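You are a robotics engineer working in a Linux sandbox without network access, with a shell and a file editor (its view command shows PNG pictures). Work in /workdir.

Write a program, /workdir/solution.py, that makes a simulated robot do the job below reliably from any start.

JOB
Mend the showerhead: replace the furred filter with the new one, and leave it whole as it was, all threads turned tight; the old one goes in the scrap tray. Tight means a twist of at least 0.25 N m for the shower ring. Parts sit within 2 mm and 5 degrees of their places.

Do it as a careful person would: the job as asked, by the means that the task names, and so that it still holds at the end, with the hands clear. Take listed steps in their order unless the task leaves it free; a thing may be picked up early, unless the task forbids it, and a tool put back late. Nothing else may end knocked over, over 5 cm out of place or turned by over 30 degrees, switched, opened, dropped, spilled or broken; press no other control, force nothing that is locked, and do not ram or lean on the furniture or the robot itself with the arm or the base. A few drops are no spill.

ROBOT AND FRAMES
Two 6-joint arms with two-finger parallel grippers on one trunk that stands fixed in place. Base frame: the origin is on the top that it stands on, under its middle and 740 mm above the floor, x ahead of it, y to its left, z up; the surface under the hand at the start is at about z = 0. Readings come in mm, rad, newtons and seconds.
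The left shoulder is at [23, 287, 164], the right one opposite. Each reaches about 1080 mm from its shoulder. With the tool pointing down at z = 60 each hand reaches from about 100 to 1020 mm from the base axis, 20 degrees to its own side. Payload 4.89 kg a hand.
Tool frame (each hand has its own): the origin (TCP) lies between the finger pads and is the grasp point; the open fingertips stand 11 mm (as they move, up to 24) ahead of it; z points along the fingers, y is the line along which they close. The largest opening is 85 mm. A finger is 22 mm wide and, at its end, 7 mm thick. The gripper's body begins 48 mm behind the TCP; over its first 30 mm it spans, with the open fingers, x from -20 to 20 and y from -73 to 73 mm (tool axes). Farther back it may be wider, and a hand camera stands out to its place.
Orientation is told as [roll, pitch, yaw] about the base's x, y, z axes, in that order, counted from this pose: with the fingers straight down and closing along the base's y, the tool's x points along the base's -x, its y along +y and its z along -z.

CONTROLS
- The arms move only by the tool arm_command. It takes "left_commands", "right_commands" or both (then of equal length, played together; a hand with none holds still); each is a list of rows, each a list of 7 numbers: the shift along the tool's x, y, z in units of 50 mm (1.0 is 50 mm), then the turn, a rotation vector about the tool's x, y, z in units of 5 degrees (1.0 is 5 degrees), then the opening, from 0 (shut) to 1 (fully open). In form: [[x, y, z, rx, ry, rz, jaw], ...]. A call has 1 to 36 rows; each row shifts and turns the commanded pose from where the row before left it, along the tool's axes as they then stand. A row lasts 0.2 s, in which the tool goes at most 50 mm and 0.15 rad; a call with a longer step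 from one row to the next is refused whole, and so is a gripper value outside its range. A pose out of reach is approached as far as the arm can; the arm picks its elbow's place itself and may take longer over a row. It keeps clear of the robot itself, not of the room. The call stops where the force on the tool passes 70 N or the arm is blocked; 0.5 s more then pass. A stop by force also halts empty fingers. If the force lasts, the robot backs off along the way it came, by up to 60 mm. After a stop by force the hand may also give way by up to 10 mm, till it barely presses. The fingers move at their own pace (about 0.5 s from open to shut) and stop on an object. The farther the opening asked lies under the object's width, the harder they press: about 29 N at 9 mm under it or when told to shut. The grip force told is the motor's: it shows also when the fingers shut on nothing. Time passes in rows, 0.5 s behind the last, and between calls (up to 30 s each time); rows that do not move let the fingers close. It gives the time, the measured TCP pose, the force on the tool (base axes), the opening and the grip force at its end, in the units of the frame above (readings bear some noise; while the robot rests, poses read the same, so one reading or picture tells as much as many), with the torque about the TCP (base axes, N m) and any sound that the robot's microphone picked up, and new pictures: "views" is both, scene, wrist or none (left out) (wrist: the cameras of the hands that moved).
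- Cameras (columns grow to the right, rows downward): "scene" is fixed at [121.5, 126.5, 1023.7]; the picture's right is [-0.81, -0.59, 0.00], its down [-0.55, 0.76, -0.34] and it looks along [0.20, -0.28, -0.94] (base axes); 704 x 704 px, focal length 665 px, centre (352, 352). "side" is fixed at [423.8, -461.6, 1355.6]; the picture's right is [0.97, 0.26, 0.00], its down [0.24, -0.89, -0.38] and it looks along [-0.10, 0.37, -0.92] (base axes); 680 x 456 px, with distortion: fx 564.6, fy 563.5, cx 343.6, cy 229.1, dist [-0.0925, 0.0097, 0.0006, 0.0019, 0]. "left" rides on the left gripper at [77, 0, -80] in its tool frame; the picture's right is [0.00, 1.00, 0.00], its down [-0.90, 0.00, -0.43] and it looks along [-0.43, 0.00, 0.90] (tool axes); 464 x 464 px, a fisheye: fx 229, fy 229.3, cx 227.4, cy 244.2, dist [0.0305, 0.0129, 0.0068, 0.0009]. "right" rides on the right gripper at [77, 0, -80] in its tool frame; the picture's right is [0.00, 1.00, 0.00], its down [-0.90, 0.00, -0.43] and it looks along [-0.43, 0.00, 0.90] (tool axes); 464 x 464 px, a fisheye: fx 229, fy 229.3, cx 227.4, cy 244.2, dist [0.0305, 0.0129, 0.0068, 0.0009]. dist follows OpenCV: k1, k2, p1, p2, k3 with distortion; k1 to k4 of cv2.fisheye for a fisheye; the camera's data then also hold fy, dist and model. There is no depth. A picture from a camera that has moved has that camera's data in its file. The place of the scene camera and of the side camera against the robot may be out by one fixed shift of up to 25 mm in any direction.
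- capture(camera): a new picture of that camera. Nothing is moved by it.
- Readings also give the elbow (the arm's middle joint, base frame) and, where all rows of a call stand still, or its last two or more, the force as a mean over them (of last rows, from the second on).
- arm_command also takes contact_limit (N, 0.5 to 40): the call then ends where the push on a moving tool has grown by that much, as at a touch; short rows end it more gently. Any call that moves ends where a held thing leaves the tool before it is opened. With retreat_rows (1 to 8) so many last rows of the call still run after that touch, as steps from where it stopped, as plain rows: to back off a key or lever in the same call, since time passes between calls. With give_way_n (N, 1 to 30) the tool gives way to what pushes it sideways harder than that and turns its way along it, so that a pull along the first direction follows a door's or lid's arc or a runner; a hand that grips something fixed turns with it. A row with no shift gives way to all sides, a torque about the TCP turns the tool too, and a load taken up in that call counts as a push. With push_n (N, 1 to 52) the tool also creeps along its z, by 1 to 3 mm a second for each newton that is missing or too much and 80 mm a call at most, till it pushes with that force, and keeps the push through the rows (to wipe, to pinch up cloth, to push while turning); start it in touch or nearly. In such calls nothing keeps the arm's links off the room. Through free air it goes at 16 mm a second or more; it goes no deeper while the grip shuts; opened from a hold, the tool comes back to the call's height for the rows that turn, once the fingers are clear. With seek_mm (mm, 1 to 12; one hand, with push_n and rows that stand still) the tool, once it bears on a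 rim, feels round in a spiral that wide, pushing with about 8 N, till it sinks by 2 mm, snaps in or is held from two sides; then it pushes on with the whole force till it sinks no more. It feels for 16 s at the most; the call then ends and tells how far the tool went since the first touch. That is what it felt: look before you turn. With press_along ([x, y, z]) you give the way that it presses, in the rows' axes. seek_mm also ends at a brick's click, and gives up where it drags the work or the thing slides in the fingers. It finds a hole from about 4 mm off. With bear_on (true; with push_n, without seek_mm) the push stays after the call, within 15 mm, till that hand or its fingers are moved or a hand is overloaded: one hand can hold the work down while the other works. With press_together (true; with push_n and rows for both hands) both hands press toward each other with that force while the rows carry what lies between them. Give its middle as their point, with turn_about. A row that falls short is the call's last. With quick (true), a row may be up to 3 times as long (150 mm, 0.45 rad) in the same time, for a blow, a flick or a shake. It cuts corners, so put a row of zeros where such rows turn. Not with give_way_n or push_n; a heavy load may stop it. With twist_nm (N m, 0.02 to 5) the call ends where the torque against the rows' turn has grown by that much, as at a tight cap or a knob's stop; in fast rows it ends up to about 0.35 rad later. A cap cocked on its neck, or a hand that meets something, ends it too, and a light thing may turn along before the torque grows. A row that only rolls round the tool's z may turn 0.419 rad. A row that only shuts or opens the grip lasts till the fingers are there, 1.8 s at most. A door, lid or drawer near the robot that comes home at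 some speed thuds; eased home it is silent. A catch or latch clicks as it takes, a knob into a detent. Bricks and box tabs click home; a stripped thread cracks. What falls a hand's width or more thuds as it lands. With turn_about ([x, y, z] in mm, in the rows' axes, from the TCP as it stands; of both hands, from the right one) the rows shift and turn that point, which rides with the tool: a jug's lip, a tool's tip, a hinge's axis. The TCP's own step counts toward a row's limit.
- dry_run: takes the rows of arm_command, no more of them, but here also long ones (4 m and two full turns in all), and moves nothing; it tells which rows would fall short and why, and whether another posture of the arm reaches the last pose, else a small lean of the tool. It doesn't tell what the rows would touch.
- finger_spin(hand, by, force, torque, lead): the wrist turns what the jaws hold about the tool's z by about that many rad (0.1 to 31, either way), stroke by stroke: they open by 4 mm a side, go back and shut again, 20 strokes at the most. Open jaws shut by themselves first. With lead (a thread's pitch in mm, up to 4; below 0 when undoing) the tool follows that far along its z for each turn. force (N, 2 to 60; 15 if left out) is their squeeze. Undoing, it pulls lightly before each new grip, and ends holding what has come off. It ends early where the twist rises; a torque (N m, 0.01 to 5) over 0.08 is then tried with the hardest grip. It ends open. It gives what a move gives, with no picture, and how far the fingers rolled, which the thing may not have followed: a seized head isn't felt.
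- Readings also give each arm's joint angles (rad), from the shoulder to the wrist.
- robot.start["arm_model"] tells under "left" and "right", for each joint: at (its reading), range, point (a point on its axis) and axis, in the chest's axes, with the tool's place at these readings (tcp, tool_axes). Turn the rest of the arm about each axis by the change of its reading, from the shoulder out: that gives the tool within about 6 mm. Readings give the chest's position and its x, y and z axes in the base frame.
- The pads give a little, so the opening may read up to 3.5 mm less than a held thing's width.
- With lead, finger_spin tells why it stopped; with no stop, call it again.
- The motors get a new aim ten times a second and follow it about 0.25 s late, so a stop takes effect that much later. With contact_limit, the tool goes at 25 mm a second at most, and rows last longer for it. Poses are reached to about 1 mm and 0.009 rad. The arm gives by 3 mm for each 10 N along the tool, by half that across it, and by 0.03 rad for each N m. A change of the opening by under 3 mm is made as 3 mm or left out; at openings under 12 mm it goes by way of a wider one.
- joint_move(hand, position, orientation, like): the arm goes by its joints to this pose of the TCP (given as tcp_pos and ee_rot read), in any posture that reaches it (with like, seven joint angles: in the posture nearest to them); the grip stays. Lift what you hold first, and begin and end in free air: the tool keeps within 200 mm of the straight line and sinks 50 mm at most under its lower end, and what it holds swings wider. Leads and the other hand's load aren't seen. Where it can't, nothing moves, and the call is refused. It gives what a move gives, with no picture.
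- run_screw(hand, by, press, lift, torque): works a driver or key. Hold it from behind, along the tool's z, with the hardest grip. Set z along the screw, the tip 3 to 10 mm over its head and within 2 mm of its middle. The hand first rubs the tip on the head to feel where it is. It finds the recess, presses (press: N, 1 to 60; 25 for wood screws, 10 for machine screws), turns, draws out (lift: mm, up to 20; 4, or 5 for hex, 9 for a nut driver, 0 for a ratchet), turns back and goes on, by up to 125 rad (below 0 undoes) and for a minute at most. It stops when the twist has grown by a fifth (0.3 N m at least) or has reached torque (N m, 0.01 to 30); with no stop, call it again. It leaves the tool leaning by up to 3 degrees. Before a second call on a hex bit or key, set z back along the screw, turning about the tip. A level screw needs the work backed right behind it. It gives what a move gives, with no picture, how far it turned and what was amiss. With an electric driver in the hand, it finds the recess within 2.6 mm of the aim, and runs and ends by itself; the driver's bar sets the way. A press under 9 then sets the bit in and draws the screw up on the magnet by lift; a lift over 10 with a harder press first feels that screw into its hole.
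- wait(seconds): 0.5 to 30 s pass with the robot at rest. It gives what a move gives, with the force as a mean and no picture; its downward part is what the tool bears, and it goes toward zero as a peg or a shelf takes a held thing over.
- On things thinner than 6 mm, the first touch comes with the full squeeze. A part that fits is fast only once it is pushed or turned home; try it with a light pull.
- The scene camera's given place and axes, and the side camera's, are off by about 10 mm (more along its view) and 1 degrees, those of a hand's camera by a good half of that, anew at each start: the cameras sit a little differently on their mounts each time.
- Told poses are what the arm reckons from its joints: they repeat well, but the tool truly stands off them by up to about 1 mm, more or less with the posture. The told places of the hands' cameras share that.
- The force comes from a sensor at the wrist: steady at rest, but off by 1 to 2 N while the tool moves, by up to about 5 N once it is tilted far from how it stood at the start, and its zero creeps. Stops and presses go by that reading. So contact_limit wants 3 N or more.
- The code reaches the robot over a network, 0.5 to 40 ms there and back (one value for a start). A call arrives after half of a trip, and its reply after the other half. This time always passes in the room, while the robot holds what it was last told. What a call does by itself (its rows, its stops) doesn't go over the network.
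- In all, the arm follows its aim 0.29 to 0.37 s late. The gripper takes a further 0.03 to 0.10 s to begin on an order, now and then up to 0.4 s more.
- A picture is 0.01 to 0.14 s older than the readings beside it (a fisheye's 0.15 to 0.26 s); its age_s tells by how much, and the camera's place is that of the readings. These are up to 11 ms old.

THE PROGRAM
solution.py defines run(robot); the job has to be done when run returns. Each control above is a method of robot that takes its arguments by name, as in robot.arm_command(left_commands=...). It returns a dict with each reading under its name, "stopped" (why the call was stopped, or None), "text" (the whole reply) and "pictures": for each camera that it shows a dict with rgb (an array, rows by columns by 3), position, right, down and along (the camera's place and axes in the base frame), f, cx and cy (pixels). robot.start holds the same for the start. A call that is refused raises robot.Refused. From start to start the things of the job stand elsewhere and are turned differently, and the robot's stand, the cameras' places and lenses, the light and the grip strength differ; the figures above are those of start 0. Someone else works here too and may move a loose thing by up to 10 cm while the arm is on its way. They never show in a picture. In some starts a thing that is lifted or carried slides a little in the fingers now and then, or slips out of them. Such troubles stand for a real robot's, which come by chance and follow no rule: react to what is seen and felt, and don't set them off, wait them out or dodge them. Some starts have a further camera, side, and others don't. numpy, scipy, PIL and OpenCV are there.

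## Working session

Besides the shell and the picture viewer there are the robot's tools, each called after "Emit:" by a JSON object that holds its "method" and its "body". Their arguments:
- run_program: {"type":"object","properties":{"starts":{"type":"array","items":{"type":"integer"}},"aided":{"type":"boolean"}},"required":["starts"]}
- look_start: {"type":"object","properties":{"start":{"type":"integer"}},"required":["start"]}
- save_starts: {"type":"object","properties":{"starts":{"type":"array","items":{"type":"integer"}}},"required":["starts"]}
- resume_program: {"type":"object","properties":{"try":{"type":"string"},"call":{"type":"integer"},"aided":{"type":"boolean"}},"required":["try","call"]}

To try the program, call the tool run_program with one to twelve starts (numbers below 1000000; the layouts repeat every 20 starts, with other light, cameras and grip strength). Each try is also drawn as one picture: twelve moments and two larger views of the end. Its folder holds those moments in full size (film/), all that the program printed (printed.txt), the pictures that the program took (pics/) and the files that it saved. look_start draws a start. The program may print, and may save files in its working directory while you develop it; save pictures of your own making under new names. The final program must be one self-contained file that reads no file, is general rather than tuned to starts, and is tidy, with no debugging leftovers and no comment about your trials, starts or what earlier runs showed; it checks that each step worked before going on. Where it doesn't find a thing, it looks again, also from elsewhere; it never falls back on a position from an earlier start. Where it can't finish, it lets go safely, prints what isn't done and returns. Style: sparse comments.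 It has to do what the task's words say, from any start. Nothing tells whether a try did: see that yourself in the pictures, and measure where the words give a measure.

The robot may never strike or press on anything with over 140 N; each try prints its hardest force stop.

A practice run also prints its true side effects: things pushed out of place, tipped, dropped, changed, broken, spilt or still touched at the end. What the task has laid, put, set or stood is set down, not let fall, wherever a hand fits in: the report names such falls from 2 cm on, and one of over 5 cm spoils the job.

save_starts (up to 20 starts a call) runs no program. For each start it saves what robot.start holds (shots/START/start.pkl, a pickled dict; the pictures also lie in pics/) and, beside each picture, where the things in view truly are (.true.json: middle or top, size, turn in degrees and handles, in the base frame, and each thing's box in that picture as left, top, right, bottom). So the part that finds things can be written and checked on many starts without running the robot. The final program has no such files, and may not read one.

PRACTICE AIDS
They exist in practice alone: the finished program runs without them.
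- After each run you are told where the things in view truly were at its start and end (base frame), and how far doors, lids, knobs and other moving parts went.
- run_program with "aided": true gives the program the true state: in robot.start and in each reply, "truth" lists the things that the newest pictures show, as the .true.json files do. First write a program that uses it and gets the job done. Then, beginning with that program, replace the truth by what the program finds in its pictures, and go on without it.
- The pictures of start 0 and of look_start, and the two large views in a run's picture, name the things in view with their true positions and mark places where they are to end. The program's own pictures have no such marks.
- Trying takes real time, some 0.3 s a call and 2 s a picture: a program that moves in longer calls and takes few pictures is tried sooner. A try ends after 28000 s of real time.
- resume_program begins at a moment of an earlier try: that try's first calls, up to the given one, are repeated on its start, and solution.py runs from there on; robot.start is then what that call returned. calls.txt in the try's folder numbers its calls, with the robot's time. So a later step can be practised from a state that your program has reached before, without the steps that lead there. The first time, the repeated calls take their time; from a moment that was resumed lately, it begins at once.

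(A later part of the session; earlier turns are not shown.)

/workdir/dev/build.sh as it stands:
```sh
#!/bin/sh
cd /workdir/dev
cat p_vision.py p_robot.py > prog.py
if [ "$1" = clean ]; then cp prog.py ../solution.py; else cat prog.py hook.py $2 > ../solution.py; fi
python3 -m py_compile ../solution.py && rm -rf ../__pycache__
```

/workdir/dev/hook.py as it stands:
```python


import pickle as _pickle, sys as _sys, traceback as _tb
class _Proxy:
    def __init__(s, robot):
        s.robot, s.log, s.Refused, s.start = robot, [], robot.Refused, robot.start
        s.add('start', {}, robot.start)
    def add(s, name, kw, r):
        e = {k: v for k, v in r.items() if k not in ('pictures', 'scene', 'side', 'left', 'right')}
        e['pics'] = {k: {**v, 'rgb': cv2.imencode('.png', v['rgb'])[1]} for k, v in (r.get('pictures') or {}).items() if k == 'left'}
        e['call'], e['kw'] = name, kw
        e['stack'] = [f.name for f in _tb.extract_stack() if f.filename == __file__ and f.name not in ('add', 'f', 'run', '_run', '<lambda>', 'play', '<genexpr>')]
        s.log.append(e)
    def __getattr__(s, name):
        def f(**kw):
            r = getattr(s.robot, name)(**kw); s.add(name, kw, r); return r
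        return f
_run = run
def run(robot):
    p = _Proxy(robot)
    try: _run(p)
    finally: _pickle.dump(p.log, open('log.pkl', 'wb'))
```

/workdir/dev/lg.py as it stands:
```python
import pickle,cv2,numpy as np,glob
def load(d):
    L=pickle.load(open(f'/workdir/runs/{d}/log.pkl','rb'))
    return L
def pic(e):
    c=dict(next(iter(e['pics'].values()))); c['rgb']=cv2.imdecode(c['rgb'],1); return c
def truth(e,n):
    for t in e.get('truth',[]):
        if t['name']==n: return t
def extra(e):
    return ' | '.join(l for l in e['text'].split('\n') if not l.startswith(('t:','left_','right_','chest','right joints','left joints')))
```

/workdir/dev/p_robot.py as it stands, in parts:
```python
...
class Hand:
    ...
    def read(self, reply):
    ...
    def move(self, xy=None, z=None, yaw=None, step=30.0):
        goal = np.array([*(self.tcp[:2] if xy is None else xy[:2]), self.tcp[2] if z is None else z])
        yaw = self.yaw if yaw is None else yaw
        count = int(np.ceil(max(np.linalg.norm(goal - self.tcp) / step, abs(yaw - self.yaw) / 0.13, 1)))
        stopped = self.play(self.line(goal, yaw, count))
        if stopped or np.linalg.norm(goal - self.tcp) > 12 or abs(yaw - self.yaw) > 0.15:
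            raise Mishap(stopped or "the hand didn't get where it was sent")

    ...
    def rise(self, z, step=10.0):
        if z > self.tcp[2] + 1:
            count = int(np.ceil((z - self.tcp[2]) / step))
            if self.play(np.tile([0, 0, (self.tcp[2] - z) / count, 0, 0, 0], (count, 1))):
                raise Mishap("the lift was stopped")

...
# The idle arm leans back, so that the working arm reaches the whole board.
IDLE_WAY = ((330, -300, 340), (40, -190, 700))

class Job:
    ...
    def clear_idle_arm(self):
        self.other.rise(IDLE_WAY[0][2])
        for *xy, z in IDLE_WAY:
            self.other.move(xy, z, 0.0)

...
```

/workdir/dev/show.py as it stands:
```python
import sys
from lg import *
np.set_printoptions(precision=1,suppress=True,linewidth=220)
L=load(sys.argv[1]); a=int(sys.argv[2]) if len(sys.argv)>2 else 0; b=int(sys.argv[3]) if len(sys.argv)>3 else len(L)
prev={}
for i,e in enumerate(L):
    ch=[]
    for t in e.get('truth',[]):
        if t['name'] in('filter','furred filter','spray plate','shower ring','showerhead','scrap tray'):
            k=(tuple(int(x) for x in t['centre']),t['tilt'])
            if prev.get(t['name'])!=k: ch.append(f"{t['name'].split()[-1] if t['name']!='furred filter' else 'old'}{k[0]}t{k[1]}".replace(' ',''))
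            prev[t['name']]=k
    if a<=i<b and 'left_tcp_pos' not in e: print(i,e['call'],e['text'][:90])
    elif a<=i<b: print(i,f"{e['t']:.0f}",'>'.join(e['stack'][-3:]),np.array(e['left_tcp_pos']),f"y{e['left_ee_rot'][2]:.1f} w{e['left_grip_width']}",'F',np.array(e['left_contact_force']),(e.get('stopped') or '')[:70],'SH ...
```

```bash
cd /workdir/dev; python3 - <<'EOF'
s=open('p_robot.py').read()
s=s.replace("IDLE_WAY = ((330, -300, 340), (40, -190, 700))","IDLE_WAY = ((290, -100, 420), (190, -130, 640), (40, -190, 700))")
s=s.replace("self.other.rise(IDLE_WAY[0][2])","self.other.rise(340)")
open('p_robot.py','w').write(s)
EOF
cat > e9.py <<'EOF'

def run(robot):
    job = Job(robot); o = job.other; out = [o.tcp.round().tolist(), job.hand.tcp.round().tolist()]
    o.rise(340)
    for *xy, z in IDLE_WAY:
        try: o.move(xy, z, 0.0)
        except Mishap as m: print('MISHAP', m)
        out.append((np.round(o.reply['right_elbow']).tolist(), round(float(np.linalg.norm(o.reply['right_contact_force'])), 1)))
    print(*out)
EOF
./build.sh; cat prog.py e9.py > ../solution.py; ls ../shots | head -30
```

```text
0
1
10
11
12
13
14
15
16
17
18
19
2
3
4
5
6
7
8
9
```

Emit:
{"method": "run_program", "body": {"starts": [104,4,12,112,11,14,9,18], "aided": true}}

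```text
start 104: the program ran to its end; ended at 7 s after 3 calls; force stops 0; side effects: none; picture: runs/022_start104/film.png
truly, at the start (base frame, mm): filter middle [157.0, 24.0, 21.0], turned 12.0 degrees; spray plate middle [250.0, 20.0, 55.0], turned -90.0 degrees; shower ring middle [250.0, 20.0, 50.0], turned -90.0 degrees; scrap top [330.0, 290.0, 16.0], turned -90.0 degrees; showerhead leaflet middle [591.0, 55.0, 133.0], turned -92.0 degrees; blue work board middle [300.0, 50.0, 16.0], turned -90.0 degrees; showerhead middle [250.0, 96.0, 32.0], turned -90.0 degrees; scrap tray middle [330.0, 290.0, 23.0], turned -90.0 degrees
truly, at the end (base frame, mm): filter middle [157.0, 24.0, 21.0], turned 12.0 degrees; spray plate middle [250.0, 20.0, 55.0], turned -90.0 degrees; shower ring middle [250.0, 20.0, 50.0], turned -90.0 degrees; scrap top [330.0, 290.0, 16.0], turned -90.0 degrees; scrap tray middle [330.0, 290.0, 23.0], turned -90.0 degrees
[474.0, -24.0, 352.0] [532.0, 503.0, 347.0] ([-36.0, -477.0, 574.0], 0.5) ([4.0, -459.0, 584.0], 0.4) ([19.0, -476.0, 583.0], 0.6)

start 4: the program ran to its end; ended at 10 s after 4 calls; force stops 0; side effects: none; picture: runs/022_start4/film.png
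truly, at the start (base frame, mm): filter middle [157.0, 24.0, 21.0], turned 12.0 degrees; spray plate middle [250.0, 20.0, 55.0], turned -90.0 degrees; shower ring middle [250.0, 20.0, 50.0], turned -90.0 degrees; scrap top [330.0, 290.0, 16.0], turned -90.0 degrees; showerhead leaflet middle [591.0, 55.0, 133.0], turned -92.0 degrees; scrap tray middle [330.0, 290.0, 23.0], turned -90.0 degrees; blue work board middle [300.0, 50.0, 16.0], turned -90.0 degrees; showerhead middle [250.0, 96.0, 32.0], turned -90.0 degrees
truly, at the end (base frame, mm): filter middle [157.0, 24.0, 21.0], turned 12.0 degrees; spray plate middle [250.0, 20.0, 55.0], turned -90.0 degrees; shower ring middle [250.0, 20.0, 50.0], turned -90.0 degrees; scrap top [330.0, 290.0, 16.0], turned -90.0 degrees; scrap tray middle [330.0, 290.0, 23.0], turned -90.0 degrees; showerhead leaflet middle [591.0, 55.0, 133.0], turned -92.0 degrees
[556.0, -73.0, 264.0] [490.0, 405.0, 284.0] ([-36.0, -477.0, 574.0], 0.7) ([5.0, -458.0, 584.0], 0.4) ([19.0, -476.0, 583.0], 0.1)

start 12: the program ran to its end; ended at 9 s after 4 calls; force stops 0; side effects: none; picture: runs/022_start12/film.png
truly, at the start (base frame, mm): filter middle [85.0, -137.0, 19.0], turned -96.0 degrees; spray plate middle [200.0, -30.0, 55.0], turned -90.0 degrees; shower ring middle [200.0, -30.0, 50.0], turned -90.0 degrees; scrap top [280.0, 240.0, 16.0], turned -90.0 degrees; showerhead leaflet middle [541.0, -12.0, 133.0], turned -91.0 degrees; scrap tray middle [280.0, 240.0, 23.0], turned -90.0 degrees
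truly, at the end (base frame, mm): filter middle [85.0, -137.0, 19.0], turned -96.0 degrees; spray plate middle [200.0, -30.0, 55.0], turned -90.0 degrees; shower ring middle [200.0, -30.0, 50.0], turned -90.0 degrees; scrap top [280.0, 240.0, 16.0], turned -90.0 degrees; showerhead leaflet middle [541.0, -12.0, 133.0], turned -91.0 degrees; scrap tray middle [280.0, 240.0, 23.0], turned -90.0 degrees
[582.0, -282.0, 304.0] [518.0, 216.0, 304.0] ([-36.0, -478.0, 574.0], 0.5) ([7.0, -456.0, 584.0], 0.6) ([18.0, -476.0, 583.0], 0.6)

start 112: the program ran to its end; ended at 7 s after 3 calls; force stops 0; side effects: none; picture: runs/022_start112/film.png
truly, at the start (base frame, mm): filter middle [85.0, -137.0, 19.0], turned -96.0 degrees; spray plate middle [200.0, -30.0, 55.0], turned -90.0 degrees; shower ring middle [200.0, -30.0, 50.0], turned -90.0 degrees; scrap top [280.0, 240.0, 16.0], turned -90.0 degrees; showerhead leaflet middle [541.0, -12.0, 133.0], turned -91.0 degrees; scrap tray middle [280.0, 240.0, 23.0], turned -90.0 degrees
truly, at the end (base frame, mm): filter middle [85.0, -137.0, 19.0], turned -96.0 degrees; spray plate middle [200.0, -30.0, 55.0], turned -90.0 degrees; shower ring middle [200.0, -30.0, 50.0], turned -90.0 degrees; scrap top [280.0, 240.0, 16.0], turned -90.0 degrees; showerhead leaflet middle [541.0, -12.0, 133.0], turned -91.0 degrees; scrap tray middle [280.0, 240.0, 23.0], turned -90.0 degrees
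[506.0, -241.0, 356.0] [497.0, 260.0, 288.0] ([-36.0, -478.0, 574.0], 0.8) ([5.0, -459.0, 584.0], 0.5) ([18.0, -478.0, 583.0], 0.8)

start 11: the program ran to its end; ended at 9 s after 4 calls; force stops 0; side effects: none; picture: runs/022_start11/film.png
truly, at the start (base frame, mm): filter middle [196.0, -251.0, 21.0], turned -53.0 degrees; spray plate middle [300.0, -80.0, 55.0], turned -90.0 degrees; shower ring middle [300.0, -80.0, 50.0], turned -90.0 degrees; scrap top [380.0, 190.0, 16.0], turned -90.0 degrees; showerhead leaflet middle [628.0, -61.0, 133.0], turned -90.0 degrees; scrap tray middle [380.0, 190.0, 23.0], turned -90.0 degrees; letter flap of flat 7 middle [262.0, -646.0, 300.0], turned to -0.0 degrees (shut 0.0, open 80.0); letter box door of flat 7 middle [262.0, -646.0, 267.0], turned to 0.0 degrees (shut 0.0, open 88.0); letter box door of flat 5 middle [262.0, -646.0, 392.0], turned to 0.0 degrees (shut 0.0, open 88.0); blue work board middle [350.0, -50.0, 16.0], turned -90.0 degrees; showerhead middle [300.0, -4.0, 32.0], turned -90.0 degrees; letter flap of flat 5 middle [262.0, -646.0, 425.0], turned to -0.0 degrees (shut 0.0, open 80.0)
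truly, at the end (base frame, mm): filter middle [196.0, -251.0, 21.0], turned -53.0 degrees; spray plate middle [300.0, -80.0, 55.0], turned -90.0 degrees; shower ring middle [300.0, -80.0, 50.0], turned -90.0 degrees; scrap top [380.0, 190.0, 16.0], turned -90.0 degrees; showerhead leaflet middle [628.0, -61.0, 133.0], turned -90.0 degrees; scrap tray middle [380.0, 190.0, 23.0], turned -90.0 degrees; blue work board middle [350.0, -50.0, 16.0], turned -90.0 degrees; showerhead middle [300.0, -4.0, 32.0], turned -90.0 degrees
truly, parts that move: letter flap of flat 7 turns from 0 (shut) to 80 (open) degrees: -0 at the start, -0 to -0 on the way, -0 at the end; letter box door of flat 7 turns from 0 (shut) to 88 (open) degrees: 0 at the start, 0 to 0 on the way, 0 at the end; letter box door of flat 5 turns from 0 (shut) to 88 (open) degrees: 0 at the start, 0 to 0 on the way, 0 at the end; letter flap of flat 5 turns from 0 (shut) to 80 (open) degrees: -0 at the start, -0 to -0 on the way, -0 at the end
[587.0, -434.0, 329.0] [547.0, 126.0, 301.0] ([-36.0, -478.0, 574.0], 0.5) ([5.0, -458.0, 584.0], 0.2) ([17.0, -477.0, 583.0], 0.6)

start 14: the program ran to its end; ended at 8 s after 4 calls; force stops 0; side effects: none; picture: runs/022_start14/film.png
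truly, at the start (base frame, mm): filter middle [196.0, -265.0, 21.0], turned -51.0 degrees; spray plate middle [300.0, -80.0, 55.0], turned -90.0 degrees; shower ring middle [300.0, -80.0, 50.0], turned -90.0 degrees; scrap top [380.0, 190.0, 16.0], turned -90.0 degrees; showerhead leaflet middle [631.0, -36.0, 133.0], turned -91.0 degrees; scrap tray middle [380.0, 190.0, 23.0], turned -90.0 degrees; blue work board middle [350.0, -50.0, 16.0], turned -90.0 degrees; showerhead middle [300.0, -4.0, 32.0], turned -90.0 degrees
truly, at the end (base frame, mm): filter middle [196.0, -265.0, 21.0], turned -51.0 degrees; spray plate middle [300.0, -80.0, 55.0], turned -90.0 degrees; shower ring middle [300.0, -80.0, 50.0], turned -90.0 degrees; scrap top [380.0, 190.0, 16.0], turned -90.0 degrees; showerhead leaflet middle [631.0, -36.0, 133.0], turned -91.0 degrees; scrap tray middle [380.0, 190.0, 23.0], turned -90.0 degrees; blue work board middle [350.0, -50.0, 16.0], turned -90.0 degrees; showerhead middle [300.0, -4.0, 32.0], turned -90.0 degrees
[530.0, -307.0, 336.0] [552.0, 93.0, 288.0] ([-36.0, -478.0, 574.0], 0.9) ([5.0, -458.0, 584.0], 1.5) ([18.0, -476.0, 583.0], 1.1)

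start 9: the program ran to its end; ended at 8 s after 4 calls; force stops 0; side effects: none; picture: runs/022_start9/film.png
truly, at the start (base frame, mm): filter middle [218.0, -96.0, 21.0], turned 123.0 degrees; spray plate middle [300.0, -30.0, 55.0], turned -90.0 degrees; shower ring middle [300.0, -30.0, 50.0], turned -90.0 degrees; scrap top [380.0, 240.0, 16.0], turned -90.0 degrees; showerhead leaflet middle [636.0, 25.0, 133.0], turned -89.0 degrees; scrap tray middle [380.0, 240.0, 23.0], turned -90.0 degrees
truly, at the end (base frame, mm): filter middle [218.0, -96.0, 21.0], turned 123.0 degrees; spray plate middle [300.0, -30.0, 55.0], turned -90.0 degrees; shower ring middle [300.0, -30.0, 50.0], turned -90.0 degrees; scrap top [380.0, 240.0, 16.0], turned -90.0 degrees; showerhead leaflet middle [636.0, 25.0, 133.0], turned -89.0 degrees; scrap tray middle [380.0, 240.0, 23.0], turned -90.0 degrees
[559.0, -258.0, 322.0] [578.0, 270.0, 296.0] ([-36.0, -477.0, 574.0], 0.6) ([6.0, -458.0, 584.0], 0.6) ([18.0, -476.0, 583.0], 0.5)

start 18: the program ran to its end; ended at 9 s after 4 calls; force stops 0; side effects: none; picture: runs/022_start18/film.png
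truly, at the start (base frame, mm): filter middle [197.0, -38.0, 21.0], turned -47.0 degrees; spray plate middle [300.0, -30.0, 55.0], turned -90.0 degrees; shower ring middle [300.0, -30.0, 50.0], turned -90.0 degrees; scrap top [380.0, 240.0, 16.0], turned -90.0 degrees; showerhead leaflet middle [637.0, -22.0, 133.0], turned -89.0 degrees; scrap tray middle [380.0, 240.0, 23.0], turned -90.0 degrees; blue work board middle [350.0, 0.0, 16.0], turned -90.0 degrees; showerhead middle [300.0, 46.0, 32.0], turned -90.0 degrees
truly, at the end (base frame, mm): filter middle [197.0, -38.0, 21.0], turned -47.0 degrees; spray plate middle [300.0, -30.0, 55.0], turned -90.0 degrees; shower ring middle [300.0, -30.0, 50.0], turned -90.0 degrees; scrap top [380.0, 240.0, 16.0], turned -90.0 degrees; scrap tray middle [380.0, 240.0, 23.0], turned -90.0 degrees; showerhead leaflet middle [637.0, -22.0, 133.0], turned -89.0 degrees
[532.0, -178.0, 279.0] [613.0, 281.0, 304.0] ([-37.0, -478.0, 574.0], 0.4) ([4.0, -459.0, 584.0], 0.6) ([19.0, -476.0, 583.0], 0.5)
```

```bash
cd /workdir/dev; ./build.sh; cp prog.py v5.py
```

```text
(no output)
```

Emit:
{"method": "run_program", "body": {"starts": [104,112,120,121,123,125,126,127,129,130,133,135], "aided": true}}

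```text
start 104: the program ran to its end; ended at 375 s after 168 calls; force stops 0; side effects: none; picture: runs/023_start104/film.png
truly, at the start (base frame, mm): filter middle [157.0, 24.0, 21.0], turned 12.0 degrees; spray plate middle [250.0, 20.0, 55.0], turned -90.0 degrees; shower ring middle [250.0, 20.0, 50.0], turned -90.0 degrees; scrap top [330.0, 290.0, 16.0], turned -90.0 degrees; showerhead leaflet middle [591.0, 55.0, 133.0], turned -92.0 degrees; blue work board middle [300.0, 50.0, 16.0], turned -90.0 degrees; showerhead middle [250.0, 96.0, 32.0], turned -90.0 degrees; scrap tray middle [330.0, 290.0, 23.0], turned -90.0 degrees
truly, at the end (base frame, mm): filter middle [250.0, 20.0, 43.0], turned 11.0 degrees; spray plate middle [250.0, 20.0, 55.0], turned -90.0 degrees; shower ring middle [250.0, 20.0, 50.0], turned 3.0 degrees; furred filter middle [332.0, 291.0, 25.0], turned -90.0 degrees; scrap top [330.0, 290.0, 16.0], turned -90.0 degrees; showerhead middle [250.0, 97.0, 32.0], turned -90.0 degrees; blue work board middle [300.0, 50.0, 16.0], turned -90.0 degrees; scrap tray middle [330.0, 290.0, 23.0], turned -90.0 degrees; showerhead leaflet middle [591.0, 55.0, 133.0], turned -92.0 degrees
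truly, parts that move: letter box door of flat 7 turns from 0 (shut) to 88 (open) degrees: 0 at the start, 0 to 0 on the way, 0 at the end
The showerhead is mended.

start 112: the program ran to its end; ended at 400 s after 183 calls; force stops 0; side effects: none; picture: runs/023_start112/film.png
truly, at the start (base frame, mm): filter middle [85.0, -137.0, 19.0], turned -96.0 degrees; spray plate middle [200.0, -30.0, 55.0], turned -90.0 degrees; shower ring middle [200.0, -30.0, 50.0], turned -90.0 degrees; scrap top [280.0, 240.0, 16.0], turned -90.0 degrees; showerhead leaflet middle [541.0, -12.0, 133.0], turned -91.0 degrees; scrap tray middle [280.0, 240.0, 23.0], turned -90.0 degrees
truly, at the end (base frame, mm): filter middle [200.0, -30.0, 43.0], turned -100.0 degrees; spray plate middle [200.0, -31.0, 55.0], turned -90.0 degrees; shower ring middle [200.0, -30.0, 50.0], turned -11.0 degrees; furred filter middle [282.0, 239.0, 25.0], turned -90.0 degrees; scrap top [280.0, 240.0, 16.0], turned -90.0 degrees; showerhead middle [199.0, 46.0, 32.0], turned -90.0 degrees; blue work board middle [250.0, 0.0, 16.0], turned -90.0 degrees; scrap tray middle [280.0, 240.0, 23.0], turned -90.0 degrees; showerhead leaflet middle [541.0, -12.0, 133.0], turned -91.0 degrees
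truly, parts that move: letter box door of flat 7 turns from 0 (shut) to 88 (open) degrees: 0 at the start, 0 to 0 on the way, 0 at the end; letter flap of flat 7 turns from 0 (shut) to 80 (open) degrees: -0 at the start, -0 to -0 on the way, -0 at the end
Trying again: the new filter has to be laid flat first.
The showerhead is mended.

start 120: the program ran to its end; ended at 354 s after 158 calls; force stops 0; side effects: none; picture: runs/023_start120/film.png
truly, at the start (base frame, mm): filter middle [233.0, -166.0, 21.0], turned 171.0 degrees; spray plate middle [300.0, -80.0, 55.0], turned -90.0 degrees; shower ring middle [300.0, -80.0, 50.0], turned -90.0 degrees; scrap top [380.0, 190.0, 16.0], turned -90.0 degrees; showerhead leaflet middle [631.0, -12.0, 133.0], turned -92.0 degrees; scrap tray middle [380.0, 190.0, 23.0], turned -90.0 degrees; letter box door of flat 7 middle [262.0, -646.0, 267.0], turned to 0.0 degrees (shut 0.0, open 88.0); blue work board middle [350.0, -50.0, 16.0], turned -90.0 degrees; showerhead middle [300.0, -4.0, 32.0], turned -90.0 degrees
truly, at the end (base frame, mm): filter middle [299.0, -79.0, 43.0], turned 171.0 degrees; spray plate middle [300.0, -79.0, 55.0], turned -91.0 degrees; shower ring middle [299.0, -79.0, 50.0], turned 14.0 degrees; furred filter middle [381.0, 190.0, 25.0], turned -90.0 degrees; scrap top [380.0, 190.0, 16.0], turned -90.0 degrees; showerhead middle [300.0, -3.0, 32.0], turned -90.0 degrees; blue work board middle [350.0, -50.0, 16.0], turned -90.0 degrees; scrap tray middle [380.0, 190.0, 23.0], turned -90.0 degrees; showerhead leaflet middle [631.0, -12.0, 133.0], turned -92.0 degrees
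truly, parts that move: letter box door of flat 7 turns from 0 (shut) to 88 (open) degrees: 0 at the start, 0 to 0 on the way, 0 at the end
The showerhead is mended.

start 121: the program ran to its end; ended at 352 s after 152 calls; force stops 0; side effects: none; picture: runs/023_start121/film.png
truly, at the start (base frame, mm): filter middle [221.0, -98.0, 21.0], turned -50.0 degrees; spray plate middle [300.0, -80.0, 55.0], turned -90.0 degrees; shower ring middle [300.0, -80.0, 50.0], turned -90.0 degrees; scrap top [380.0, 190.0, 16.0], turned -90.0 degrees; scrap tray middle [380.0, 190.0, 23.0], turned -90.0 degrees; showerhead leaflet middle [635.0, -69.0, 133.0], turned -93.0 degrees; blue work board middle [350.0, -50.0, 16.0], turned -90.0 degrees; letter box door of flat 7 middle [262.0, -646.0, 267.0], turned to 0.0 degrees (shut 0.0, open 88.0); showerhead middle [300.0, -4.0, 32.0], turned -90.0 degrees
truly, at the end (base frame, mm): filter middle [299.0, -80.0, 43.0], turned -52.0 degrees; spray plate middle [300.0, -80.0, 55.0], turned -90.0 degrees; shower ring middle [299.0, -80.0, 50.0], turned 0.0 degrees; furred filter middle [382.0, 190.0, 25.0], turned -90.0 degrees; scrap top [380.0, 190.0, 16.0], turned -90.0 degrees; showerhead middle [300.0, -4.0, 32.0], turned -91.0 degrees; blue work board middle [350.0, -50.0, 16.0], turned -90.0 degrees; scrap tray middle [380.0, 190.0, 23.0], turned -90.0 degrees; showerhead leaflet middle [635.0, -69.0, 133.0], turned -93.0 degrees
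truly, parts that move: letter box door of flat 7 turns from 0 (shut) to 88 (open) degrees: 0 at the start, 0 to 0 on the way, 0 at the end
The showerhead is mended.

start 123: the program ran to its end; ended at 403 s after 176 calls; force stops 0; side effects: none; picture: runs/023_start123/film.png
truly, at the start (base frame, mm): filter middle [209.0, -208.0, 21.0], turned -89.0 degrees; spray plate middle [300.0, -80.0, 55.0], turned -90.0 degrees; shower ring middle [300.0, -80.0, 50.0], turned -90.0 degrees; scrap top [380.0, 190.0, 16.0], turned -90.0 degrees; showerhead leaflet middle [629.0, -25.0, 133.0], turned -89.0 degrees; scrap tray middle [380.0, 190.0, 23.0], turned -90.0 degrees; letter box door of flat 7 middle [262.0, -646.0, 267.0], turned to 0.0 degrees (shut 0.0, open 88.0); showerhead middle [300.0, -4.0, 32.0], turned -90.0 degrees; blue work board middle [350.0, -50.0, 16.0], turned -90.0 degrees
truly, at the end (base frame, mm): filter middle [300.0, -80.0, 43.0], turned -84.0 degrees; spray plate middle [299.0, -79.0, 55.0], turned -87.0 degrees; shower ring middle [300.0, -80.0, 50.0], turned -5.0 degrees; furred filter middle [381.0, 189.0, 25.0], turned -90.0 degrees; scrap top [380.0, 190.0, 16.0], turned -90.0 degrees; showerhead middle [300.0, -3.0, 32.0], turned -90.0 degrees; blue work board middle [350.0, -50.0, 16.0], turned -90.0 degrees; scrap tray middle [380.0, 190.0, 23.0], turned -90.0 degrees; showerhead leaflet middle [629.0, -25.0, 133.0], turned -89.0 degrees
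truly, parts that move: letter box door of flat 7 turns from 0 (shut) to 88 (open) degrees: 0 at the start, 0 to 0 on the way, 0 at the end
Trying again: stopped in row 6 (left hand): the held thing left the tool; the commanded pose is now the measured one.
The showerhead is mended.

start 125: the program ran to its end; ended at 396 s after 172 calls; force stops 0; side effects: none; picture: runs/023_start125/film.png
truly, at the start (base frame, mm): filter middle [205.0, -185.0, 21.0], turned -36.0 degrees; spray plate middle [300.0, -80.0, 55.0], turned -90.0 degrees; shower ring middle [300.0, -80.0, 50.0], turned -90.0 degrees; scrap top [380.0, 190.0, 16.0], turned -90.0 degrees; showerhead leaflet middle [636.0, -8.0, 133.0], turned -92.0 degrees; scrap tray middle [380.0, 190.0, 23.0], turned -90.0 degrees; blue work board middle [350.0, -50.0, 16.0], turned -90.0 degrees; showerhead middle [300.0, -4.0, 32.0], turned -90.0 degrees; letter box door of flat 7 middle [262.0, -646.0, 267.0], turned to 0.0 degrees (shut 0.0, open 88.0)
truly, at the end (base frame, mm): spray plate middle [299.0, -80.0, 55.0], turned -90.0 degrees; shower ring middle [299.0, -80.0, 50.0], turned 15.0 degrees; furred filter middle [381.0, 190.0, 25.0], turned -90.0 degrees; scrap top [380.0, 190.0, 16.0], turned -90.0 degrees; showerhead middle [299.0, -3.0, 32.0], turned -90.0 degrees; blue work board middle [350.0, -50.0, 16.0], turned -90.0 degrees; scrap tray middle [380.0, 190.0, 23.0], turned -90.0 degrees; showerhead leaflet middle [636.0, -8.0, 133.0], turned -92.0 degrees
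truly, parts that move: letter box door of flat 7 turns from 0 (shut) to 88 (open) degrees: 0 at the start, 0 to 0 on the way, 0 at the end
The showerhead is mended.

start 126: the program ran to its end; ended at 376 s after 161 calls; force stops 0; side effects: none; picture: runs/023_start126/film.png
truly, at the start (base frame, mm): filter middle [280.0, -184.0, 21.0], turned -56.0 degrees; spray plate middle [300.0, -80.0, 55.0], turned -90.0 degrees; shower ring middle [300.0, -80.0, 50.0], turned -90.0 degrees; scrap top [380.0, 190.0, 16.0], turned -90.0 degrees; showerhead leaflet middle [645.0, -7.0, 133.0], turned -90.0 degrees; scrap tray middle [380.0, 190.0, 23.0], turned -90.0 degrees; letter box door of flat 5 middle [262.0, -646.0, 392.0], turned to 0.0 degrees (shut 0.0, open 88.0); blue work board middle [350.0, -50.0, 16.0], turned -90.0 degrees; letter flap of flat 5 middle [262.0, -646.0, 425.0], turned to -0.0 degrees (shut 0.0, open 80.0); showerhead middle [300.0, -4.0, 32.0], turned -90.0 degrees; letter box door of flat 7 middle [262.0, -646.0, 267.0], turned to 0.0 degrees (shut 0.0, open 88.0)
truly, at the end (base frame, mm): filter middle [300.0, -80.0, 43.0], turned -56.0 degrees; spray plate middle [300.0, -80.0, 55.0], turned -90.0 degrees; shower ring middle [300.0, -80.0, 50.0], turned -6.0 degrees; furred filter middle [381.0, 190.0, 25.0], turned -90.0 degrees; scrap top [380.0, 190.0, 16.0], turned -90.0 degrees; showerhead middle [300.0, -3.0, 32.0], turned -90.0 degrees; blue work board middle [350.0, -50.0, 16.0], turned -90.0 degrees; scrap tray middle [380.0, 190.0, 23.0], turned -90.0 degrees; showerhead leaflet middle [645.0, -7.0, 133.0], turned -90.0 degrees
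truly, parts that move: letter box door of flat 5 turns from 0 (shut) to 88 (open) degrees: 0 at the start, 0 to 0 on the way, 0 at the end; letter flap of flat 5 turns from 0 (shut) to 80 (open) degrees: -0 at the start, -0 to -0 on the way, -0 at the end; letter box door of flat 7 turns from 0 (shut) to 88 (open) degrees: 0 at the start, 0 to 0 on the way, 0 at the end
The showerhead is mended.

start 127: the program ran to its end; ended at 372 s after 165 calls; force stops 0; side effects: none; picture: runs/023_start127/film.png
truly, at the start (base frame, mm): filter middle [225.0, -40.0, 21.0], turned 161.0 degrees; spray plate middle [300.0, -80.0, 55.0], turned -90.0 degrees; shower ring middle [300.0, -80.0, 50.0], turned -90.0 degrees; scrap top [380.0, 190.0, 16.0], turned -90.0 degrees; showerhead leaflet middle [631.0, 4.0, 133.0], turned -92.0 degrees; scrap tray middle [380.0, 190.0, 23.0], turned -90.0 degrees; blue work board middle [350.0, -50.0, 16.0], turned -90.0 degrees
truly, at the end (base frame, mm): filter middle [299.0, -80.0, 43.0], turned 161.0 degrees; spray plate middle [299.0, -79.0, 55.0], turned -96.0 degrees; shower ring middle [300.0, -80.0, 50.0], turned 14.0 degrees; furred filter middle [382.0, 191.0, 25.0], turned -90.0 degrees; scrap top [380.0, 190.0, 16.0], turned -90.0 degrees; showerhead middle [300.0, -3.0, 32.0], turned -90.0 degrees; blue work board middle [350.0, -50.0, 16.0], turned -90.0 degrees; scrap tray middle [380.0, 190.0, 23.0], turned -90.0 degrees; showerhead leaflet middle [631.0, 4.0, 133.0], turned -92.0 degrees
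The showerhead is mended.

start 129: the program ran to its end; ended at 365 s after 157 calls; force stops 0; side effects: none; picture: runs/023_start129/film.png
truly, at the start (base frame, mm): filter middle [218.0, -96.0, 21.0], turned 123.0 degrees; spray plate middle [300.0, -30.0, 55.0], turned -90.0 degrees; shower ring middle [300.0, -30.0, 50.0], turned -90.0 degrees; scrap top [380.0, 240.0, 16.0], turned -90.0 degrees; showerhead leaflet middle [636.0, 25.0, 133.0], turned -89.0 degrees; scrap tray middle [380.0, 240.0, 23.0], turned -90.0 degrees; blue work board middle [350.0, 0.0, 16.0], turned -90.0 degrees; showerhead middle [300.0, 46.0, 32.0], turned -90.0 degrees; letter box door of flat 7 middle [262.0, -596.0, 267.0], turned to 0.0 degrees (shut 0.0, open 88.0); letter flap of flat 7 middle [262.0, -596.0, 300.0], turned to -0.0 degrees (shut 0.0, open 80.0)
truly, at the end (base frame, mm): filter middle [301.0, -29.0, 43.0], turned 123.0 degrees; spray plate middle [301.0, -30.0, 55.0], turned -99.0 degrees; shower ring middle [300.0, -30.0, 50.0], turned -7.0 degrees; furred filter middle [381.0, 241.0, 25.0], turned -90.0 degrees; scrap top [380.0, 240.0, 16.0], turned -90.0 degrees; showerhead middle [300.0, 47.0, 32.0], turned -90.0 degrees; blue work board middle [350.0, 0.0, 16.0], turned -90.0 degrees; scrap tray middle [380.0, 240.0, 23.0], turned -90.0 degrees; showerhead leaflet middle [636.0, 25.0, 133.0], turned -89.0 degrees
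truly, parts that move: letter box door of flat 7 turns from 0 (shut) to 88 (open) degrees: 0 at the start, 0 to 0 on the way, 0 at the end; letter flap of flat 7 turns from 0 (shut) to 80 (open) degrees: -0 at the start, -0 to -0 on the way, -0 at the end; letter box door of flat 5 turns from 0 (shut) to 88 (open) degrees: 0 at the start, 0 to 0 on the way, 0 at the end; letter flap of flat 5 turns from 0 (shut) to 80 (open) degrees: -0 at the start, -0 to -0 on the way, -0 at the end
The showerhead is mended.

start 130: the program ran to its end; ended at 368 s after 162 calls; force stops 0; side effects: none; picture: runs/023_start130/film.png
truly, at the start (base frame, mm): filter middle [273.0, -189.0, 21.0], turned 142.0 degrees; spray plate middle [300.0, -80.0, 55.0], turned -90.0 degrees; shower ring middle [300.0, -80.0, 50.0], turned -90.0 degrees; scrap top [380.0, 190.0, 16.0], turned -90.0 degrees; showerhead leaflet middle [634.0, -77.0, 133.0], turned -91.0 degrees; scrap tray middle [380.0, 190.0, 23.0], turned -90.0 degrees; blue work board middle [350.0, -50.0, 16.0], turned -90.0 degrees; showerhead middle [300.0, -4.0, 32.0], turned -90.0 degrees
truly, at the end (base frame, mm): spray plate middle [300.0, -80.0, 55.0], turned -90.0 degrees; shower ring middle [300.0, -80.0, 50.0], turned 12.0 degrees; furred filter middle [382.0, 190.0, 25.0], turned -90.0 degrees; scrap top [380.0, 190.0, 16.0], turned -90.0 degrees; showerhead middle [300.0, -3.0, 32.0], turned -90.0 degrees; blue work board middle [350.0, -50.0, 16.0], turned -90.0 degrees; scrap tray middle [380.0, 190.0, 23.0], turned -90.0 degrees; showerhead leaflet middle [634.0, -77.0, 133.0], turned -91.0 degrees
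The showerhead is mended.

start 133: the program ran to its end; ended at 184 s after 75 calls; force stops 0; side effects: none; picture: runs/023_start133/film.png
truly, at the start (base frame, mm): filter middle [225.0, -128.0, 21.0], turned -13.0 degrees; spray plate middle [300.0, -80.0, 55.0], turned -90.0 degrees; shower ring middle [300.0, -80.0, 50.0], turned -90.0 degrees; scrap top [380.0, 190.0, 16.0], turned -90.0 degrees; showerhead leaflet middle [642.0, -64.0, 133.0], turned -92.0 degrees; scrap tray middle [380.0, 190.0, 23.0], turned -90.0 degrees; blue work board middle [350.0, -50.0, 16.0], turned -90.0 degrees; showerhead middle [300.0, -4.0, 32.0], turned -90.0 degrees
truly, at the end (base frame, mm): filter middle [225.0, -128.0, 21.0], turned -13.0 degrees; spray plate middle [299.0, -77.0, 55.0], turned -88.0 degrees; shower ring middle [331.0, -107.0, 40.0], turned 3.0 degrees; scrap top [380.0, 190.0, 16.0], turned -90.0 degrees; showerhead middle [300.0, -2.0, 32.0], turned -90.0 degrees; blue work board middle [350.0, -50.0, 16.0], turned -90.0 degrees; scrap tray middle [380.0, 190.0, 23.0], turned -90.0 degrees; showerhead leaflet middle [642.0, -64.0, 133.0], turned -92.0 degrees
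Trying again: stopped in row 4 (left hand): the held thing left the tool; the commanded pose is now the measured one.
Stopped: the shower ring wasn't found. Not done: take the ring off, take the spray plate out, scrap the furred filter, fit the new filter, fit the spray plate, screw the ring on tight, slide the head back to its place.

start 135: the program ran to its end; ended at 384 s after 166 calls; force stops 0; side effects: none; picture: runs/023_start135/film.png
truly, at the start (base frame, mm): filter middle [253.0, -167.0, 21.0], turned -99.0 degrees; spray plate middle [300.0, -80.0, 55.0], turned -90.0 degrees; shower ring middle [300.0, -80.0, 50.0], turned -90.0 degrees; scrap top [380.0, 190.0, 16.0], turned -90.0 degrees; showerhead leaflet middle [625.0, -85.0, 133.0], turned -90.0 degrees; scrap tray middle [380.0, 190.0, 23.0], turned -90.0 degrees; blue work board middle [350.0, -50.0, 16.0], turned -90.0 degrees; showerhead middle [300.0, -4.0, 32.0], turned -90.0 degrees; letter flap of flat 7 middle [262.0, -646.0, 300.0], turned to -0.0 degrees (shut 0.0, open 80.0); letter box door of flat 7 middle [262.0, -646.0, 267.0], turned to 0.0 degrees (shut 0.0, open 88.0)
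truly, at the end (base frame, mm): filter middle [299.0, -80.0, 43.0], turned -100.0 degrees; spray plate middle [300.0, -79.0, 55.0], turned -90.0 degrees; shower ring middle [300.0, -80.0, 50.0], turned 20.0 degrees; furred filter middle [382.0, 189.0, 25.0], turned -97.0 degrees; scrap top [380.0, 190.0, 16.0], turned -90.0 degrees; showerhead middle [300.0, -3.0, 32.0], turned -90.0 degrees; blue work board middle [350.0, -50.0, 16.0], turned -90.0 degrees; showerhead leaflet middle [625.0, -85.0, 133.0], turned -90.0 degrees; scrap tray middle [380.0, 190.0, 23.0], turned -90.0 degrees
truly, parts that move: letter flap of flat 7 turns from 0 (shut) to 80 (open) degrees: -0 at the start, -0 to -0 on the way, -0 at the end; letter box door of flat 7 turns from 0 (shut) to 88 (open) degrees: 0 at the start, 0 to 0 on the way, 0 at the end
The showerhead is mended.
```

```bash
cd /workdir/dev; python3 show.py 023_start133 22 60 | cut -c1-230; python3 replay.py 023_start133 30 80 v5 | head -60; cat pics.py
```

```text
22 41 survey>measure_head>move [292.7 -83.7 190.7] y-3.1 w85.0 F [-0.2 -0.5 -1. ]    
23 42 survey>measure_head>look [292.6 -83.7 190.2] y-3.1 w85.0 F [ 0.  -0.5 -1.2]    
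24 49 survey>measure_head>move [300.  -80.2 100.2] y-0.0 w0.0 F [ 0.6 -0.3  0. ]    
25 53 survey>measure_head>lower [300.1 -80.8  88.1] y-0.0 w0.0 F [ 0.5 -0.3  0.1] stopped in row 15 (left hand): the force on the tool changed by as muc   
26 54 survey>measure_head>rise [300.1 -80.7 105.5] y-0.0 w0.0 F [ 0.   0.1 -0.7]    
27 dry_run every row is in reach
28 57 examine>hover>move [300.  -79.9 104.4] y-0.0 w75.2 F [ 0.1 -0.4 -0.2]    
29 58 examine>hover>look [300.  -80.  104.4] y-0.0 w75.2 F [ 0.1 -0.4 -0.4]    
30 59 unscrew>reach_round_ring>move [300.3 -79.9 105.3] y0.0 w75.2 F [-0.4 -0.3 -1. ]    
31 60 reach_round_ring>settle>move [300.2 -80.7  84.9] y0.0 w75.2 F [-0.3 -0.7 -0.1]    
32 61 reach_round_ring>settle>move [300.1 -80.8  84.9] y0.0 w75.2 F [-0.1 -0.8 -0.1]    
33 62 reach_round_ring>settle>move [299.3 -79.5  85.3] y0.0 w75.2 F [-0.1 -0.2 -0.4]    
34 64 unscrew>reach_round_ring>lower [299.4 -79.5  65.3] y0.0 w75.2 F [-0.5 -0.3 -0.1]    
35 125 pick>unscrew>spin [299.3 -78.9  75.5] y1.7 w58.1 F [ 0.  -0.1 -0.7] it has come off its thread and is still held   plate(299,-79,55)t0 ring(299,-78,60)t1 showerhead(300,-2,32)t0
36 126 park>carry>move [299.4 -79.   93.4] y1.7 w58.1 F [ 0.2  0.1 -1. ]    ring(299,-79,77)t1
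37 128 park>carry>move [ 325.2 -147.2   93.5] y1.7 w45.1 F [-0.1 -0.2  0. ] stopped in row 4 (left hand): the held thing left the tool; the comman   plate(299,-77,55)t0 ring(331,-107,40)t55
38 129 let_go>release>fingers [ 325.3 -147.2   93.3] y1.7 w71.0 F [ 0.2  0.  -0.2]    
39 130 let_go>release>rise [ 325.7 -147.3  105.7] y1.7 w71.0 F [-0.2  0.1 -1.1]    
40 dry_run every row is in reach
41 135 examine>hover>move [ 325.3 -147.4  105.2] y-1.0 w75.2 F [ 0.3 -0.2 -0.5]    
42 136 examine>hover>look [ 325.3 -147.3  105.2] y-1.0 w75.2 F [ 0.1 -0.4 -0.4]    
43 139 locate>overview>move [300.6   0.3 300. ] y-0.0 w85.0 F [ 0.4  0.1 -0.2]    
44 140 locate>overview>look [301.1   0.3 300. ] y-0.0 w85.0 F [ 0.4 -0.1 -0.3]    
45 dry_run every row is in reach
46 142 examine>hover>move [299.8 -81.2 103.9] y0.0 w75.2 F [-0.2  0.   0.5]    
47 143 examine>hover>look [299.9 -81.  104.2] y0.0 w75.2 F [-0.2 -0.1  0.2]    
48 dry_run every row is in reach
49 145 examine>hover>move [300.2 -80.3 105. ] y-1.0 w75.2 F [ 0.  -0.7 -0.1]    
50 146 examine>hover>look [300.2 -80.3 105. ] y-1.0 w75.2 F [ 0.1 -0.4  0.2]    
51 150 locate>overview>move [ 319.  -169.7  280.5] y-0.0 w85.0 F [ 0.  -0.6 -0.1]    
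52 150 locate>overview>look [ 319.3 -169.7  280.5] y-0.0 w85.0 F [ 0.  -0.5 -0.2]    
53 dry_run every row is in reach
54 153 examine>hover>move [300.6 -80.1 104.7] y0.0 w75.2 F [ 0.  -0.9  0.3]    
55 154 examine>hover>look [300.5 -80.2 105.1] y0.0 w75.2 F [-0.2 -0.7  0.5]    
56 dry_run every row is in reach
57 156 examine>hover>move [300.6 -80.1 104.9] y-1.0 w75.2 F [-0.4 -0.8  0.3]    
58 157 examine>hover>look [300.6 -80.1 104.8] y-1.0 w75.2 F [-0.5 -1.1  0.2]    
59 161 locate>overview>move [318.5 169.7 279.6] y0.0 w85.0 F [ 0.1 -0.4 -0.4]    
Trying again: stopped in row 4 (left hand): the held thing left the tool; the commanded pose is now the measured one.
   42 examine fit RING (array([ 310.3 , -134.23,   12.1 ,    0.  ,    0.  ]), 0.25)
   42 candidates find_discs  [[320.51  15.01]]
   44 candidates find_discs  []
   47 seated fit  (array([296.25, -83.57,  44.85,   0.  ,   0.  ]), 0.53)
   47 candidates find_discs  []
   50 examine fit_leaning RING (array([301.06, -71.15,  42.06,   0.3 ,   0.07]), 0.47)
   52 candidates find_discs  []
   55 seated fit  (array([296.34, -83.75,  44.85,   0.  ,   0.  ]), 0.52)
   55 candidates find_discs  []
   58 examine fit_leaning RING (array([297.26, -72.7 ,  38.32,   0.11,   0.24]), 0.44)
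   60 candidates find_discs  []
   63 seated fit  (array([295.98, -83.45,  44.85,   0.  ,   0.  ]), 0.52)
   63 candidates find_discs  []
   66 examine fit_leaning RING (array([297.05, -84.2 ,  39.18,  -0.16,   0.24]), 0.48)
   68 candidates find_discs  []
   71 seated fit  (array([296.4 , -83.69,  44.85,   0.  ,   0.  ]), 0.47)
   71 candidates find_discs  []
   74 examine fit_leaning RING (array([294.07, -80.  ,  43.17,  -0.14,   0.31]), 0.45)
Stopped: the shower ring wasn't found. Not done: take the ring off, take the spray plate out, scrap the furred filter, fit the new filter, fit the spray plate, screw the ring on tight, slide the head back to its place.
import sys
from lg import *
from PIL import Image
L=load(sys.argv[1]); ims=[]
for i in map(int,sys.argv[2:]):
    im=pic(L[i])['rgb'].copy(); cv2.putText(im,f"{i} {L[i]['stack'][-2]}",(5,20),0,0.6,(255,255,0),2); ims.append(im)
c=min(3,len(ims)); ims+=[ims[0]*0]*(-len(ims)%c)
Image.fromarray(np.vstack([np.hstack(ims[i:i+c]) for i in range(0,len(ims),c)])).save('/tmp/a.png')
```

```bash
cd /workdir/dev; python3 pics.py 023_start133 42 44 47 50 52 29
```

```text
(no output)
```

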